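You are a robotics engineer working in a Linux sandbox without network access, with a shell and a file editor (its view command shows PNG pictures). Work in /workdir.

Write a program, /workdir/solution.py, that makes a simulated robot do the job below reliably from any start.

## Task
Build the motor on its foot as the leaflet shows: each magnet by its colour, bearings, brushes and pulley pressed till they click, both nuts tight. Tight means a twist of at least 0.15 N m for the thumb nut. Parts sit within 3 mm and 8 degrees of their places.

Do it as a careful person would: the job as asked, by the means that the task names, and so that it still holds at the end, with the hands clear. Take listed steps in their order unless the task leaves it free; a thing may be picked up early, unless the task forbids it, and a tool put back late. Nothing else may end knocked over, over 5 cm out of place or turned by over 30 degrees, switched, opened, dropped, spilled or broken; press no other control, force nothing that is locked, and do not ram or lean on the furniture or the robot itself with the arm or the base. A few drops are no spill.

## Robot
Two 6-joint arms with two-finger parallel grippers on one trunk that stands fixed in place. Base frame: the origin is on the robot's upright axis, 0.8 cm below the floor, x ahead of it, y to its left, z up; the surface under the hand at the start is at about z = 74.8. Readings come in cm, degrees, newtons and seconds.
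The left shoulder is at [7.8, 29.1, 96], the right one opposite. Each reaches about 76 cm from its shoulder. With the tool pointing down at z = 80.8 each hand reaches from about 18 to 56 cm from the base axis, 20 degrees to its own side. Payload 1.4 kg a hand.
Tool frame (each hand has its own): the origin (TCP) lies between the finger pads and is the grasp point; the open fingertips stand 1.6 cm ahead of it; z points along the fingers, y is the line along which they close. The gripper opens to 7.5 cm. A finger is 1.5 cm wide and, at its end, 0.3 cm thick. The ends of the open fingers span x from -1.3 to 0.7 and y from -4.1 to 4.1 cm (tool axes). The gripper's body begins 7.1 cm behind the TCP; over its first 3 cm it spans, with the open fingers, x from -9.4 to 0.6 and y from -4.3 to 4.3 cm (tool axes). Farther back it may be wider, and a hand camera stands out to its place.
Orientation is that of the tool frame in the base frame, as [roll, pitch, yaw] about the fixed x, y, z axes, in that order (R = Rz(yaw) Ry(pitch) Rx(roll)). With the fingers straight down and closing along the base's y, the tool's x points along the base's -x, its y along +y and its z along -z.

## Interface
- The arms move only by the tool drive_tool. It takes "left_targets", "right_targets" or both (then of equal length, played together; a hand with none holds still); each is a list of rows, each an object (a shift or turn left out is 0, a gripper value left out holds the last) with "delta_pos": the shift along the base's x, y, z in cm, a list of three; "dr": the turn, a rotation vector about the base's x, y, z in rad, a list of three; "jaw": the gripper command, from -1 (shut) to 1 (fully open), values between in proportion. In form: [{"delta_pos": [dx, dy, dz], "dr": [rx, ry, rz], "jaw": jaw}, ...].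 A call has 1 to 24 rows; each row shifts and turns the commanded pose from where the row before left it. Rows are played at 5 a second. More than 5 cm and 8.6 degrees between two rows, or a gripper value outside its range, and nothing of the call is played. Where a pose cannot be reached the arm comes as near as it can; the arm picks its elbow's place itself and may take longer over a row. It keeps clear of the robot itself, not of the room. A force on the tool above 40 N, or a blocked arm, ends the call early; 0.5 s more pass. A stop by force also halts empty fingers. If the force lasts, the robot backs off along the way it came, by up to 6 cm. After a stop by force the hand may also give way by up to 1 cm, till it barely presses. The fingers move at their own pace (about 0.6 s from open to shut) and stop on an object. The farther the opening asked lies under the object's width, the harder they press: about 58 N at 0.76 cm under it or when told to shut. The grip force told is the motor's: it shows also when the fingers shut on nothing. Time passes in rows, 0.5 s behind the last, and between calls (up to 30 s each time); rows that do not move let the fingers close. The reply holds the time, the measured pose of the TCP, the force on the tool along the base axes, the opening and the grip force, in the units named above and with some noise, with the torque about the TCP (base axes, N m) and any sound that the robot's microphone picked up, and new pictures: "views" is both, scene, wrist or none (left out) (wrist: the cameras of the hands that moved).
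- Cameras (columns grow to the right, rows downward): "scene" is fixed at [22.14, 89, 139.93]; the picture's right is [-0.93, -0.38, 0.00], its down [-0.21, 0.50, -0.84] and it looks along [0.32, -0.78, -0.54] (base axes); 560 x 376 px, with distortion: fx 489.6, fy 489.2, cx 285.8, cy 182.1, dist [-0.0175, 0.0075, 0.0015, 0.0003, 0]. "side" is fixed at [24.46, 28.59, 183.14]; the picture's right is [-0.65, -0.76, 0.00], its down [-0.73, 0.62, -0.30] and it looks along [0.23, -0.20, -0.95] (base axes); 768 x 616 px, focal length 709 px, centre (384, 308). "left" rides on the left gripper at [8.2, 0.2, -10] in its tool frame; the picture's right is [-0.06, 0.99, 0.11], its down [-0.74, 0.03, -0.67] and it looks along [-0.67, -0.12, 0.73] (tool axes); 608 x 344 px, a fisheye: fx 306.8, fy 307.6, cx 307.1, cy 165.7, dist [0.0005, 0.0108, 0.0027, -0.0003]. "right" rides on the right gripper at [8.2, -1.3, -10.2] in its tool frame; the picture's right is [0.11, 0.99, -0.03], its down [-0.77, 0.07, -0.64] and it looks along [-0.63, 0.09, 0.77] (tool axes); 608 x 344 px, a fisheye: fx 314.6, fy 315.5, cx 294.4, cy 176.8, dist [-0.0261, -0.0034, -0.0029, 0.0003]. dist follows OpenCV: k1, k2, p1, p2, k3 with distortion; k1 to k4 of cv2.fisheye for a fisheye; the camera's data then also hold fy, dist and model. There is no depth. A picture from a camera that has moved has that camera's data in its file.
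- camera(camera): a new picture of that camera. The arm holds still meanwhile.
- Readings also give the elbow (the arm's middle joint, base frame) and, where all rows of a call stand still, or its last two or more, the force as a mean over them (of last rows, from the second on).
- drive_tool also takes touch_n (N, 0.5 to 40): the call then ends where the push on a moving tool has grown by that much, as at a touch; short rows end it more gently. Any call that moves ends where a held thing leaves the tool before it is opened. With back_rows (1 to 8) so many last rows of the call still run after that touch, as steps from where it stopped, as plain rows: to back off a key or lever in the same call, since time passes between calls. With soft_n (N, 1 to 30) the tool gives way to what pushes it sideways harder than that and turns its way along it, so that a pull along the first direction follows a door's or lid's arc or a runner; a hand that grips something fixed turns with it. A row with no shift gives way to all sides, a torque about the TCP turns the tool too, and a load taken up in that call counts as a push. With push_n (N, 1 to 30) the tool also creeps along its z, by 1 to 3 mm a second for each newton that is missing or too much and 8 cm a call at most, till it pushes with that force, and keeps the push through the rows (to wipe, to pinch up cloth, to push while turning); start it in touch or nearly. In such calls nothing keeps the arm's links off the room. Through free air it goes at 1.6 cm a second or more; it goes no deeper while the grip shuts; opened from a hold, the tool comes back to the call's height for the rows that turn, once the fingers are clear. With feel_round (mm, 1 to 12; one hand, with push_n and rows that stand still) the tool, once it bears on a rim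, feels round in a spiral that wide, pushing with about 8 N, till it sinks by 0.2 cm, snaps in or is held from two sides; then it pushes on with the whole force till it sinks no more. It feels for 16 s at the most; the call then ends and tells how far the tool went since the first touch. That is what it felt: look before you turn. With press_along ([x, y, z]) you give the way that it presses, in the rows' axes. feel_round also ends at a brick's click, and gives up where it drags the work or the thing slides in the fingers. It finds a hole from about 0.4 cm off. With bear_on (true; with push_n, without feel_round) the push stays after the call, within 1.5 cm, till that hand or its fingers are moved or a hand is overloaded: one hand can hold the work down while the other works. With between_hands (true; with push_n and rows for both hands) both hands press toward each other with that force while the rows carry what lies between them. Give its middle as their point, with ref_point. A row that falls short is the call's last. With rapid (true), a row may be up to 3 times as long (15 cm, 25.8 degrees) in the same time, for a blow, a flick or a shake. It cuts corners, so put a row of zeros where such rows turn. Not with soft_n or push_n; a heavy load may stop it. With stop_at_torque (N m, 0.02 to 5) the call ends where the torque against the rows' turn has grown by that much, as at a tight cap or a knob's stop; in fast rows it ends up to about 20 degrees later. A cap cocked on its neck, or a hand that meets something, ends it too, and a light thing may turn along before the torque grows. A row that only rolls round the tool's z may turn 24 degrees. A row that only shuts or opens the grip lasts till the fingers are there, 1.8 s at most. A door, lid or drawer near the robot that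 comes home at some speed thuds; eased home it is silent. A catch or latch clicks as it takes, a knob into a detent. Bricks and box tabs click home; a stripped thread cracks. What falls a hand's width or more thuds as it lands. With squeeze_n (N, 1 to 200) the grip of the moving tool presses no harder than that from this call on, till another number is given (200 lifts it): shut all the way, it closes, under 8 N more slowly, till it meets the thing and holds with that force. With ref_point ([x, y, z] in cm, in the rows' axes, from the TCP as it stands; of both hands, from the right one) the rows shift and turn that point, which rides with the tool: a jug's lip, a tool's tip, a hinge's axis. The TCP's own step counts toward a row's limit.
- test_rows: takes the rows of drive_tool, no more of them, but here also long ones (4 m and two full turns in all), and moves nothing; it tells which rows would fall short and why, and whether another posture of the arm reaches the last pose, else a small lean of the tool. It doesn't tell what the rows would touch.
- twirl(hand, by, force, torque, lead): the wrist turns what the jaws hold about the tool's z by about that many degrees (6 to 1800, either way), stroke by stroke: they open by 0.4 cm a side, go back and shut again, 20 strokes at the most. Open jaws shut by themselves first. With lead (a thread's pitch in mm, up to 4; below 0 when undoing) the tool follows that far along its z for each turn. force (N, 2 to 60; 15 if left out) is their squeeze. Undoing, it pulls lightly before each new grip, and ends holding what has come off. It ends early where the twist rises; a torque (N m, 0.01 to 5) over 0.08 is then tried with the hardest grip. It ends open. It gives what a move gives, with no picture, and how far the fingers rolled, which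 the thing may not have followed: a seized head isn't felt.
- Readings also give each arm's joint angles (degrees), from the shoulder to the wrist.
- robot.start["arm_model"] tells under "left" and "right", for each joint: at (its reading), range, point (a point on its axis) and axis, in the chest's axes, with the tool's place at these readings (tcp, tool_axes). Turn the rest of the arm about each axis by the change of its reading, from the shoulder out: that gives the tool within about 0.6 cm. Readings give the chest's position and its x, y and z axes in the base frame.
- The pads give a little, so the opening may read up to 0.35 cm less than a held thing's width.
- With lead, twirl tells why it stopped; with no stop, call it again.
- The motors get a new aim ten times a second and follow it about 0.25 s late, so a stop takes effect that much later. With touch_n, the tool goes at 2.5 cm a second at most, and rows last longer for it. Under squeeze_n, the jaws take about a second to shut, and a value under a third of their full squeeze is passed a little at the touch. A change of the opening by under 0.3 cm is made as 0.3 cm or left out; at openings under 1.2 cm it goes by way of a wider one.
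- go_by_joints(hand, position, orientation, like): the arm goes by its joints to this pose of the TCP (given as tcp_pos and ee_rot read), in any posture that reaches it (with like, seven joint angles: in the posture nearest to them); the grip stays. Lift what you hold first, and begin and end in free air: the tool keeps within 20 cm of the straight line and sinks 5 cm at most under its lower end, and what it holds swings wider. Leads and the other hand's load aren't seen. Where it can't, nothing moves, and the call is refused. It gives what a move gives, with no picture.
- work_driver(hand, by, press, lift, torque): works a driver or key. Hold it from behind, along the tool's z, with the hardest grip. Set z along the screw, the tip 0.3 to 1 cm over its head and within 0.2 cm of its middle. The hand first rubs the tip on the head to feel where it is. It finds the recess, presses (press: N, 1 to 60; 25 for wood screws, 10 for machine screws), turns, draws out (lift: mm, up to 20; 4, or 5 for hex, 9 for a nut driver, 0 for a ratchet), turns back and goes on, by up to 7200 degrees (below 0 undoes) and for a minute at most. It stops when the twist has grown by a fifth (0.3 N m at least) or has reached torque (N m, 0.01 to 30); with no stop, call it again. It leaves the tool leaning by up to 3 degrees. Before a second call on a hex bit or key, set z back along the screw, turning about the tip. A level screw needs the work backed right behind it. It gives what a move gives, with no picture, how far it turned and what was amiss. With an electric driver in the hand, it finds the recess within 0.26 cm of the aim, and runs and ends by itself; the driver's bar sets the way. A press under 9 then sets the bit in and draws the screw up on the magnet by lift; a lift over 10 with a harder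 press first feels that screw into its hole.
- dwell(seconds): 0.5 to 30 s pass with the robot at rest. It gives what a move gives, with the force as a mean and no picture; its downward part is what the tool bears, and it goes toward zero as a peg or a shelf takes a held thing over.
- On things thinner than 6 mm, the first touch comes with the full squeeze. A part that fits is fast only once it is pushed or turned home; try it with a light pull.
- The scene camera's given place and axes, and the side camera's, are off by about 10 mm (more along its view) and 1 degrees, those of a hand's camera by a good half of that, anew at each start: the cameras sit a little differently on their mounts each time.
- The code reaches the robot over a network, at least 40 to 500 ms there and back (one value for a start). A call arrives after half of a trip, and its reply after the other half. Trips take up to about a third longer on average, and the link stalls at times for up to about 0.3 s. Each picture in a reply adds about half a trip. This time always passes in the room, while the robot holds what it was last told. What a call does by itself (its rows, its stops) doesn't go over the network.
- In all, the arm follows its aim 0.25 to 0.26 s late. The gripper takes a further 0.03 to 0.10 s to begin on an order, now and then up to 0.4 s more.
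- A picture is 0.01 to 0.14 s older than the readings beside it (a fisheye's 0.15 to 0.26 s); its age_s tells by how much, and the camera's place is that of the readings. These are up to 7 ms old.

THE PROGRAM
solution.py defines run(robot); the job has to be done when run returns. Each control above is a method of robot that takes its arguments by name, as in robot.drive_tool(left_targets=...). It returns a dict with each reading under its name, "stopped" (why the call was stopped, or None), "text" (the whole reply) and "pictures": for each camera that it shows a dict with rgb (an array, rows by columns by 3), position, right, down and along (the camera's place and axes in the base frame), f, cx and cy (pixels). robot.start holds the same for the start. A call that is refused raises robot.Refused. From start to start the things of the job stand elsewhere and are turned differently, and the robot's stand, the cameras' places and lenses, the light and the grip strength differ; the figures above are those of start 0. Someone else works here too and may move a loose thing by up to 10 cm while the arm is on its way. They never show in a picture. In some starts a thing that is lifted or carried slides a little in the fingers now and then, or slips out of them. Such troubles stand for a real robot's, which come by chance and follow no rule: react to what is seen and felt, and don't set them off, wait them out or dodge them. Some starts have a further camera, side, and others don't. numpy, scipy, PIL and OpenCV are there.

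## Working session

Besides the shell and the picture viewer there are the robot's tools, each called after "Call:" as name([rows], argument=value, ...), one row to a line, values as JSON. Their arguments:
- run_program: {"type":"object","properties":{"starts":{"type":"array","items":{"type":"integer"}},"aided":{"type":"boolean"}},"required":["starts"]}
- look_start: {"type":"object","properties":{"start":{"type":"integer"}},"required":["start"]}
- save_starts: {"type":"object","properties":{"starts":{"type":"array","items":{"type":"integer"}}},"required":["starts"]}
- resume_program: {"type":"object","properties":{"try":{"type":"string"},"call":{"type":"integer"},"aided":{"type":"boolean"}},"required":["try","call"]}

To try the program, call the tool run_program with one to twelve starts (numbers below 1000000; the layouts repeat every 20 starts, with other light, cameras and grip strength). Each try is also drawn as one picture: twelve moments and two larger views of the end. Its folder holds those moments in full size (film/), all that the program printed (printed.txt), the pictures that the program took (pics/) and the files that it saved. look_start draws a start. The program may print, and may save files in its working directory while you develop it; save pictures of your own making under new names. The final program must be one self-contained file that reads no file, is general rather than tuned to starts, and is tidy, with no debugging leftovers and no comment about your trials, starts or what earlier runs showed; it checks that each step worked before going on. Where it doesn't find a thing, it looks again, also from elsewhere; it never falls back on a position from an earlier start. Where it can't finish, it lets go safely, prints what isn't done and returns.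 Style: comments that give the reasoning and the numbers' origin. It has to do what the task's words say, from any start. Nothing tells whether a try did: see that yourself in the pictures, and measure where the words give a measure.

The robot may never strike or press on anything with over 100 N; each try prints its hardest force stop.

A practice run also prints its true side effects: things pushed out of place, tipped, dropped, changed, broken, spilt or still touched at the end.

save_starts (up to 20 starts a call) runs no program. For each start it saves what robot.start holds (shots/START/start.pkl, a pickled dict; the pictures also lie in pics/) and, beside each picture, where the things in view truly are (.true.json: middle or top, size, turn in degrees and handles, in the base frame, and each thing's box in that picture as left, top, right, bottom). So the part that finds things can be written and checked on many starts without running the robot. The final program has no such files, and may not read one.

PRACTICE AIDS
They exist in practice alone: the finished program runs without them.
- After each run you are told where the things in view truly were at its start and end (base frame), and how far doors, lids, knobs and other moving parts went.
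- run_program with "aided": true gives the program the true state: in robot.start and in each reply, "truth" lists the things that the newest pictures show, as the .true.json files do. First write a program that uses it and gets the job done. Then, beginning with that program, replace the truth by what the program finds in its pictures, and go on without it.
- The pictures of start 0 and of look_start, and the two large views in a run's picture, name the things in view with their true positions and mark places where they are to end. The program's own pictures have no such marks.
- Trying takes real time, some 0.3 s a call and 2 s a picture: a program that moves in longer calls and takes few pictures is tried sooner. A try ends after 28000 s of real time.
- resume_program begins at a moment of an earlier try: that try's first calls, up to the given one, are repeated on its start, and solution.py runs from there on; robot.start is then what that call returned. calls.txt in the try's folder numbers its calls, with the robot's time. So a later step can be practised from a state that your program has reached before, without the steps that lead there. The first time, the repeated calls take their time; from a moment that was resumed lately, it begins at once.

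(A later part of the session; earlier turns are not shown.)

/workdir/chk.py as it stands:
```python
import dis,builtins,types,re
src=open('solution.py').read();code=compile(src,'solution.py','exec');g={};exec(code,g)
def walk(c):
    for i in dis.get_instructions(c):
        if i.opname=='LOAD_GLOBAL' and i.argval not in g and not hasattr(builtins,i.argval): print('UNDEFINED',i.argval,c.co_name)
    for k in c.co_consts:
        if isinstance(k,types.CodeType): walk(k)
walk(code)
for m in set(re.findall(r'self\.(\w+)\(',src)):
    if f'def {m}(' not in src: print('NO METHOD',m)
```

```bash
cd /workdir && ls && wc src/*.py exp/*.py | tail -40 && cat mk.sh sy.sh mkall.sh
```

```text
cam.py
chk.py
ed.py
exp
mk.sh
mk2.sh
mkall.sh
mock.py
off.py
pics
runs
shots
solution.py
src
start0
sy.sh
t_.py
tr.py
ut.py
     1      1     23 exp/cfg.py
    14     46   1153 exp/col1.py
    10     70   1058 exp/det1.py
    10     49    797 exp/det2.py
    11     57    728 exp/det3.py
    44    231   2586 exp/dev.py
    46    184   2931 exp/dims.py
    11     79    535 exp/e1.py
    25     54   1740 exp/e10.py
    10     28    307 exp/e11.py
     5      9    181 exp/e12.py
    10     16    735 exp/e13.py
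    31     86   1724 exp/e2.py
    32     82   1810 exp/e3.py
    33     95   1547 exp/e4.py
    53    172   3165 exp/e5.py
    17     36    907 exp/e6.py
    20     45    862 exp/e7.py
     7     19    328 exp/e8.py
    22     53    899 exp/e9.py
    33     85   1942 exp/fing1.py
    54    157   3040 exp/fing2.py
    62    257   3483 exp/fing3.py
    11     34    458 exp/full.py
    17     53   1128 exp/leaf.py
    22     84   1599 exp/map20.py
    29    131   2008 exp/meas.py
    65    140   2641 exp/mockx.py
    41    140   2292 exp/off7.py
    17    106   1446 exp/pert.py
    13     49    722 exp/sc.py
    47    182   3221 exp/shapefit.py
   115    283   8022 exp/steps.py
    18     58    985 exp/t1.py
    11     42    590 exp/t2.py
    14     34    876 exp/t3.py
    21     67   1195 exp/t4.py
    22     51   1609 exp/t5.py
     2      4     88 exp/tmpmask.py
  4187  23207 233308 total
cat src/*.py exp/dev.py "$@" > solution.py; python3 chk.py
# sy.sh RUN START [grep] : compact say.txt ; env A,B = call range, T tail, C columns
cat runs/$(printf %03d $1)_start$2/say.txt | grep -v '^    ' | awk -v a=${A:-0} -v b=${B:-99999} '{n=substr($1,2)+0; if(n>=a&&n<=b)print}' | sed 's/ t[0-9]* / /; s/  */ /g; s/\[ /[/g; s/ \]/]/g; s/\(\.[0-9][0-9]\)[0-9]*/\1/g; s/\b0\././g' | grep -E "${3:-.}" | cut -c1-${C:-150} | tail -${T:-70}
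# mock many starts
printf '%s\n' "$@" | xargs -P2 -I{} sh -c 'OMP_NUM_THREADS=1 N=2000 python3 mock.py {} > /tmp/m{}.txt 2>&1'
for s in "$@"; do echo "S$s: $(grep -E "${G:-drag |make room|CRASH|NOROUTE|OUTLOOK|Error|FAIL|GAVE}" /tmp/m$s.txt | sed 's/^#[0-9]* t[0-9]* //; s/ <.*//; s/  */ /g' | cut -c1-${C:-130} | uniq | head -${T:-8} | tr '\n' '|') $(tail -2 /tmp/m$s.txt | head -1 | cut -d' ' -f1)"; done
```

```bash
cd /workdir && cat src/m_job.py
```

```text
# ---------------------------------------------------------------- the job

SHAFT_TOP, STUD_TOP = 10.88, 9.55
TRIES = 6


def heading(arm, near):
    return near + signed_angle(-compass(near)[0], arm.tool()[:3, 0], UP)


class Job(Fitter):
    def on(self, kind, x=0.0, y=0.0, z=0.0, turn=0.0):
        """A pose given in the axes and nominal lengths of a part of the motor."""
        return self.fitted(kind).T @ pose(about(UP, turn), np.array([x, y, z]) * self.scale)

    def fitted(self, kind):
        return next(body for body in self.motor if body.kind == kind)

    def bring(self, kind, seats, rise, liking=little_lean):
        """Fetches a part and holds it 2 cm above where its way into one of the seats begins, rise above that seat.

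        The chosen seat is returned as a function, since it moves along when the motor is pushed.
        """
        foot, bodies = self.motor[0], [body for body in self.loose() if body.kind == kind]
        if not bodies:
            raise Failure(f"no {kind} is found")
        body = min(bodies, key=lambda body: (not upright(body), np.linalg.norm(body.T[:2, 3] - seats[0, :2, 3])))
        arm = self.fetch(body, seats, rise * self.scale, liking)
        seat = inverse(foot.T) @ self.best_goal(arm, seats, liking(arm, seats @ inverse(arm.hold)), rise * self.scale)
        self.go(arm, shifted(foot.T @ seat @ inverse(arm.hold), (rise * self.scale + 2) * UP))
        self.look_at_motor(arm)
        return arm, body, lambda: foot.T @ seat

    def lead(self, arm, seat, kind, *mouth, depth=0.15, home=False):
        """Leads the held part, turned as in its seat, through a point of a part of the motor."""
        target = self.fitted(kind)
        self.enter(arm, lambda: pose(seat()[:3, :3], target.world(mouth)), target, depth, seat() if home else None)

    def find_parts(self):
        if not self.table.weight.any():
            self.take_stock(self.survey())
        self.look_again()
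        if not self.motor:
            raise Failure("no foot is found")

    def place_foot(self):
        foot = self.motor[0]
        for limit, content in ((3, 1.0), (10, 2.0), (30, 4.0), (30, 6.0)):
            if awkwardness(self.arms, foot.T) < content:
                return
            t0 = time.time()
            drag = Drag(self.room, self.arms, foot, limit, self.rng)
            say("drag", "%.1f" % drag.cost, drag.way[-1][:2, 3], "%.0f" % signed_angle(np.eye(3)[0], drag.way[-1][:3, 0], UP), "w %.1f" % drag.grasp.width, [b.kind for b in drag.blockers], "%.0fs" % (time.time() - t0))
            if awkwardness(self.arms, drag.way[-1]) > awkwardness(self.arms, foot.T) - 1:
                continue
            self.put_aside(drag.blockers, drag.balls)
            arm = drag.grasp.arm
            if self.room.arm_gaps(arm, arm_balls(arm, drag.angles, OPEN)).min() < 2:
                self.park(arm.other)
            self.pinch(drag.grasp)
            stopped = self.glide(arm, *drag.way[1:] @ inverse(arm.hold), step=1.2, free=False)
            say("  dragged", stopped, arm.force, difference(arm.tool() @ arm.hold, drag.way[-1]) * [57, 57, 57, 1, 1, 1])
            self.let_go(arm, 1.5, 3)
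            foot.T = resting(foot, self.table.z)
            self.find_motor()

    def fit_lower_bearing(self):
        arm, body, seat = self.bring("bearing", spun(self.on("foot", z=1.73)), 0.45)
        clicks = self.clicks()
        self.lead(arm, seat, "foot", 0, 0, 2.2, depth=0.1)
        self.let_go(arm, 0.6, 1.5)
        self.click_home(body, seat, clicks, 0.8, 1.3)

    def try_magnet(self, arm, seat):
        """Rubs the held magnet over its seat, and tells whether it snaps on; it does so within about half a millimetre."""
        clicks, point, rubs = self.clicks(), np.array([0, 2, 0]) * self.scale, 0
        # The shoulder lowers it on a slant, so it is centred somewhere between its seat and the top of the boss beside that.
        for height in (0.2, 0.45, 0.0, 0.6, 0.3):
            self.offer(arm, lambda: shifted(seat(), height * UP), self.motor[0], point, 0.05, height + 0.7)
            if self.clicks() <= clicks:
                self.look_at_motor(arm)
                say("  magnet at", apply(arm.held.T, point) - apply(seat(), point), difference(arm.held.T, seat())[:3] * 57, tr(arm.held.kind))
                arm.wiggle()
            if self.clicks() <= clicks:
                self.look_at_motor(arm, 0.1)
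                say("  magnet at", apply(arm.held.T, point) - apply(seat(), point), difference(arm.held.T, seat())[:3] * 57)
                miss = apply(arm.held.T, point) - apply(seat(), point)
                rubs += miss[2] < 0.25 and np.linalg.norm(miss) < 0.35
                # Should it snap on as it leaves, this pull is too weak to lift the foot.
                self.slide(arm, 0.7 * UP, 0.3, free=False)
            if self.clicks() > clicks or rubs == 2:
                break
        return self.clicks() > clicks

    def fit_magnet(self, kind, turn):
        """A magnet's ends look alike, but it only snaps on one way up. If it stays loose, it is turned end for end."""
        for last in (False, False, False, True):
            arm, body, seat = self.bring(kind, self.on("foot", z=1.6, turn=turn)[None], 0.1, needed_lean)
            if self.try_magnet(arm, seat):
                break
            if last:
                self.flaws.append(f"the {kind} stands in its place but hasn't snapped on")
                self.offer(arm, seat, self.motor[0])
                break
            # Let go 12 degrees short of lying, it sinks flat.
            sides = self.placings(body, [pose(about([1, 0, 0], tilt)) for tilt in (-78, 78)])
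            stops = np.vstack([sides, self.stops(body)])
            self.set_down(arm, stops, 3 * stops[:, 2, 2])
            if upright(body):
                self.set_down(self.fetch(body, sides, 0.0, any_lean), sides)
            body.tried, body.T = True, reversed_pose(body, body.T)
        self.let_go(arm, 0.8, 3)
        self.verify(arm, body, seat())

    def fit_armature(self):
        arm, body, seat = self.bring("armature", spun(self.on("foot", z=1.8)), 2.7)
        self.lead(arm, seat, "foot", 0, 0, 4.5)
        self.lead(arm, seat, "foot", 0, 0, 2.5, depth=0.05, home=True)
        self.let_go(arm, 2.2, 4.5)
        self.verify(arm, body, seat())

    def onto_shaft(self, kind, height):
        arm, body, seat = self.bring(kind, spun(self.on("armature", z=height)), SHAFT_TOP - height)
        self.lead(arm, seat, "armature", 0, 0, SHAFT_TOP, home=True)
        return arm, body, pose(seat()[:3, :3], self.on("armature", z=height)[:3, 3])

    def fit_spacer(self):
        arm, body, seat = self.onto_shaft("spacer", 5.08)
        self.let_go(arm, 1.4, 6)
        self.verify(arm, body, seat)

    def fit_can(self):
        arm, body, seat = self.bring("can", spun(self.on("foot", z=1.6)), 10.8)
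        self.glide(arm, shifted(seat() @ inverse(arm.hold), 7.3 * self.scale * UP), step=1.2)
        self.look_at_motor(arm)
        self.lead(arm, seat, "armature", 0, 0, 5.08)
        self.lead(arm, seat, "foot", 0, 0, 6.0, home=True)
        self.let_go(arm, 2, 7)
        self.verify(arm, body, seat())

    def fit_shield(self):
        arm, body, seat = self.bring("shield", spun(self.on("foot", z=7.78), 2), 4.9)
        self.lead(arm, seat, "armature", 0, 0, SHAFT_TOP)
        # The shield draws the shaft upright, but for the play in its hole.
        for kind, height in (("armature", 1.8), ("spacer", 6.88)):
            self.fitted(kind).T = self.on("foot", z=height)
        self.lead(arm, seat, "foot", 0, 0, STUD_TOP, home=True)
        self.let_go(arm, 2, 5)
        self.verify(arm, body, seat())
        self.sway = 0.7

    def fit_upper_bearing(self):
        clicks = self.clicks()
        arm, body, _ = self.onto_shaft("bearing", 7.1)
        self.let_go(arm, 0.6, 1.5)
        self.click_home(body, lambda: self.on("shield", z=0.84), clicks, 0.8, 1.3)
        self.sway = 0.25

    def fit_brush(self, y):
        def liking(arm, tools):
            # The shaft would just fit between the fingers, but they would catch on it as they come down.
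            between = self.fitted("armature").distance(placed(tools, FINGER_BALLS * [1, 0, 1, 1])[..., :3]).min(1) < 0.5
            return np.where(between, np.inf, needed_lean(arm, tools))

        arm, body, seat = self.bring("brush", spun(self.on("shield", y=y, z=-0.82), 2), 1.67, liking)
        clicks = self.clicks()
        self.lead(arm, lambda: shifted(seat(), 0.15 * UP), "shield", 0, y, 0.85, home=True)
        self.bear_down(arm, apply(arm.hold, UP), 26)
        self.let_go(arm, 0.6, 4)
        self.click_home(body, seat, clicks, 2.95, 0.0)

    def stroke(self, arm, nut, x):
        """The headings between which a hand can turn about a stud without touching anything but its nut."""
        headings = np.arange(-200, 201, 5.0)
        free = np.isfinite(rating(self.room, arm, downward(self.motor[0].world([x, 0, 9.15]), headings), 3.4, nut))
        run = max((list(group) for good, group in itertools.groupby(range(len(free)), free.__getitem__) if good), key=len, default=[0])
        return headings[run[-1]], headings[run[0]]

    def swing(self, arm, point, start, end, **options):
        headings = np.linspace(heading(arm, start), end, int(abs(end - start) / 7.5) + 2)[1:]
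        if arm.follow(list(arm.kin.solve(downward(point, headings))[0]), 5.0, **options):
            raise Failure("the hand was stopped as it turned")

    def gap_under(self, nut):
        return self.fitted("shield").local(nut.T[:3, 3])[2] - 0.85

    def turn_nut(self, arm, nut, twist, gap=-np.inf):
        """Runs a nut down, stroke by stroke, till it resists with a twist (N m) or only a gap is left under it."""
        x = math.copysign(STUD, self.motor[0].local(nut.T[:3, 3])[0])
        first, last = self.stroke(arm, nut, x)
        if first - last < 45:
            raise Failure("there is no room to turn the nut")
        say("turn nut", x, twist, gap, arm.side, first, last)
        self.park(arm.other)
        if not arm.held:
            self.go(arm, downward(nut.world([0, 0, 2]), [first])[0], 3.4)
            self.look_at_motor(arm)
        for _ in range(30):
            left = self.gap_under(nut)
            if left < gap:
                return
            if not arm.held:
                T = downward(nut.world([0, 0, 0.5]), [first])[0]
                self.glide(arm, T)
                arm.trim(T, across=0.2, along=0.15, tilt=4, tries=2)
                arm.grip(0)
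            arm.held, felt, out = None, 0.0, []
            now = start = heading(arm, first)
            while now > last and felt < twist:
                to = max(last, now - (360 if left > 0.25 else 20 if felt < 0.1 else 8))
                self.swing(arm, nut.world([0, 0, 0.5]), now, to, free=False, push=-3 * UP)
                now, felt = to, arm.torque[2] - arm.band(arm.q)[5] * STIFFNESS[5]
                out.append("%.0f/%.0f" % (100 * felt, 17.5 * (abs((arm.command - arm.q)[5]) - arm.band(arm.q)[5])))
            tip = nut.local(apply(arm.tool(), TIP))
            arm.grip(3.4)
            self.slide(arm, 1.5 * UP)
            views = [self.look_at_motor(arm, 0.1)]
            if felt < twist:
                self.swing(arm, nut.world([0, 0, 2]), now, first)
                views.append(self.look_at_motor(arm))
            nut.T = self.on("foot", x, 0, self.motor[0].local(nut.T[:3, 3])[2] - 0.075 * (start - now) / 360)
            fit = widening_fit([nut], views, [spread(0, (0, 0, far)) for far in (0.1, 0.3)], self.room.without(nut), 0.35)
            nut.T = shifted(nut.T, -min(self.gap_under(nut), 0) * UP)
            say(" stroke", *out, "tip", tip, "gap %.2f" % (self.fitted("shield").local(nut.T[:3, 3])[2] - 0.85), "%.2f" % fit.support, self.clicks(), tr("shield"))
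            if felt >= twist:
                return
        raise Failure("the nut doesn't come tight")

    def start_nut(self, x):
        """Puts a nut on its stud and runs it down nearly to the shield. Tightened alone, it would lever the shield up."""
        nut = next((body for body in self.motor if body.kind == "nut" and x * self.motor[0].local(body.T[:3, 3])[0] > 0), None)
        if not nut:
            strokes = {arm: self.stroke(arm, None, x) for arm in self.arms}

            def liking(arm, tools):
                first, last = strokes[arm]
                return (lean(tools) / 4) ** 2 + (200 / (first - last + 1)) ** 2 + 8 + 8 * tools[:, :3, 0] @ compass(first - 10)[0]

            arm, nut, seat = self.bring("nut", spun(self.on("foot", x, 0, 9.15)), 0.4, liking)
            self.lead(arm, seat, "foot", x, 0, STUD_TOP)
            self.motor.append(nut)
            self.turners[nut] = arm
        self.turn_nut(self.turners[nut], nut, 0.15, 0.14)

    def tighten_nuts(self):
        for twist in (0.1, 0.25, 0.25):
            for nut, arm in reversed(self.turners.items()):
                self.turn_nut(arm, nut, twist)

    def fit_fan(self):
        arm, body, seat = self.onto_shaft("fan", 7.6)
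        self.let_go(arm, 0.7, 3.5)
        self.verify(arm, body, seat @ pose(about(UP, signed_angle(seat[:3, 0], body.T[:3, 0], UP))))

    def fit_pulley(self):
        clicks = self.clicks()
        arm, body, _ = self.onto_shaft("pulley", 9.85)
        self.bear_down(arm, apply(arm.hold, 0.7 * UP), 29)
        self.let_go(arm, 1, 3)
        self.click_home(body, lambda: self.on("armature", z=9.7), clicks, 1.4, 1.3)

    def free_hands(self):
        """Lays down on the table whatever the hands still hold."""
        for arm in self.arms:
            body = arm.held
            arm.held = None
            arm.grip()
            if body in self.loose() and arm.width > arm.grasp.width - 0.6:
                arm.held = body
                self.set_down(arm, self.stops(body))
            elif body or arm.reply[arm.side + "_grip_force"] > 5:
                arm.grip(min(arm.width + 1, OPEN))
                if body in self.loose():
                    body.T = arm.tool() @ arm.hold
                    self.forget(body)

    def attempt(self, step, *details):
        for again in range(TRIES):
            try:
                if again:
                    self.free_hands()
                    if self.motor:
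                        self.find_motor()
                        self.look_again()
                step(*details)
                return True
            except Exception as trouble:               # whatever went wrong, a fresh look is the way on
                say("FAILURE" if isinstance(trouble, Failure) else "CRASH " + traceback.format_exc()[-400:], trouble, [f.name for f in traceback.extract_tb(trouble.__traceback__)][1:], tr(""))
                print(f"Trouble: {trouble}.")
        return False

    def steps(self):
        return [("finding the parts", self.find_parts), ("placing the foot", self.place_foot),
                ("the lower bearing", self.fit_lower_bearing),
                ("the red magnet", self.fit_magnet, "red magnet", 180), ("the blue magnet", self.fit_magnet, "blue magnet", 0),
                ("the armature", self.fit_armature), ("the spacer", self.fit_spacer), ("the can", self.fit_can),
                ("the shield", self.fit_shield), ("the upper bearing", self.fit_upper_bearing),
                ("the first brush", self.fit_brush, WINDOW), ("the second brush", self.fit_brush, -WINDOW),
                ("the first nut", self.start_nut, STUD), ("the second nut", self.start_nut, -STUD),
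                ("tightening the nuts", self.tighten_nuts), ("the fan", self.fit_fan), ("the pulley", self.fit_pulley)]

    def build(self):
        """Does the steps in the leaflet's order, as far as they work. Returns the names of those that are left."""
        steps = self.steps()
        while steps and self.attempt(*steps[0][1:]):
            steps.pop(0)
        return [step[0] for step in steps]

    def withdraw(self):
        """Lays down what the hands hold and takes them clear of the work."""
        for last in (False, False, True):
            with contextlib.suppress(Failure, self.robot.Refused):
                self.free_hands()
            # One arm may have to go before the other can.
            for arm in self.arms * 2:
                with contextlib.suppress(Failure, self.robot.Refused):
                    if last or not arm.held:
                        self.park(arm)


def run(robot):
    job = Job(robot)
    left = job.build()
    job.withdraw()
    print("Not done: " + "; ".join(job.flaws + left) + "." if job.flaws or left else "The motor is built.")
```

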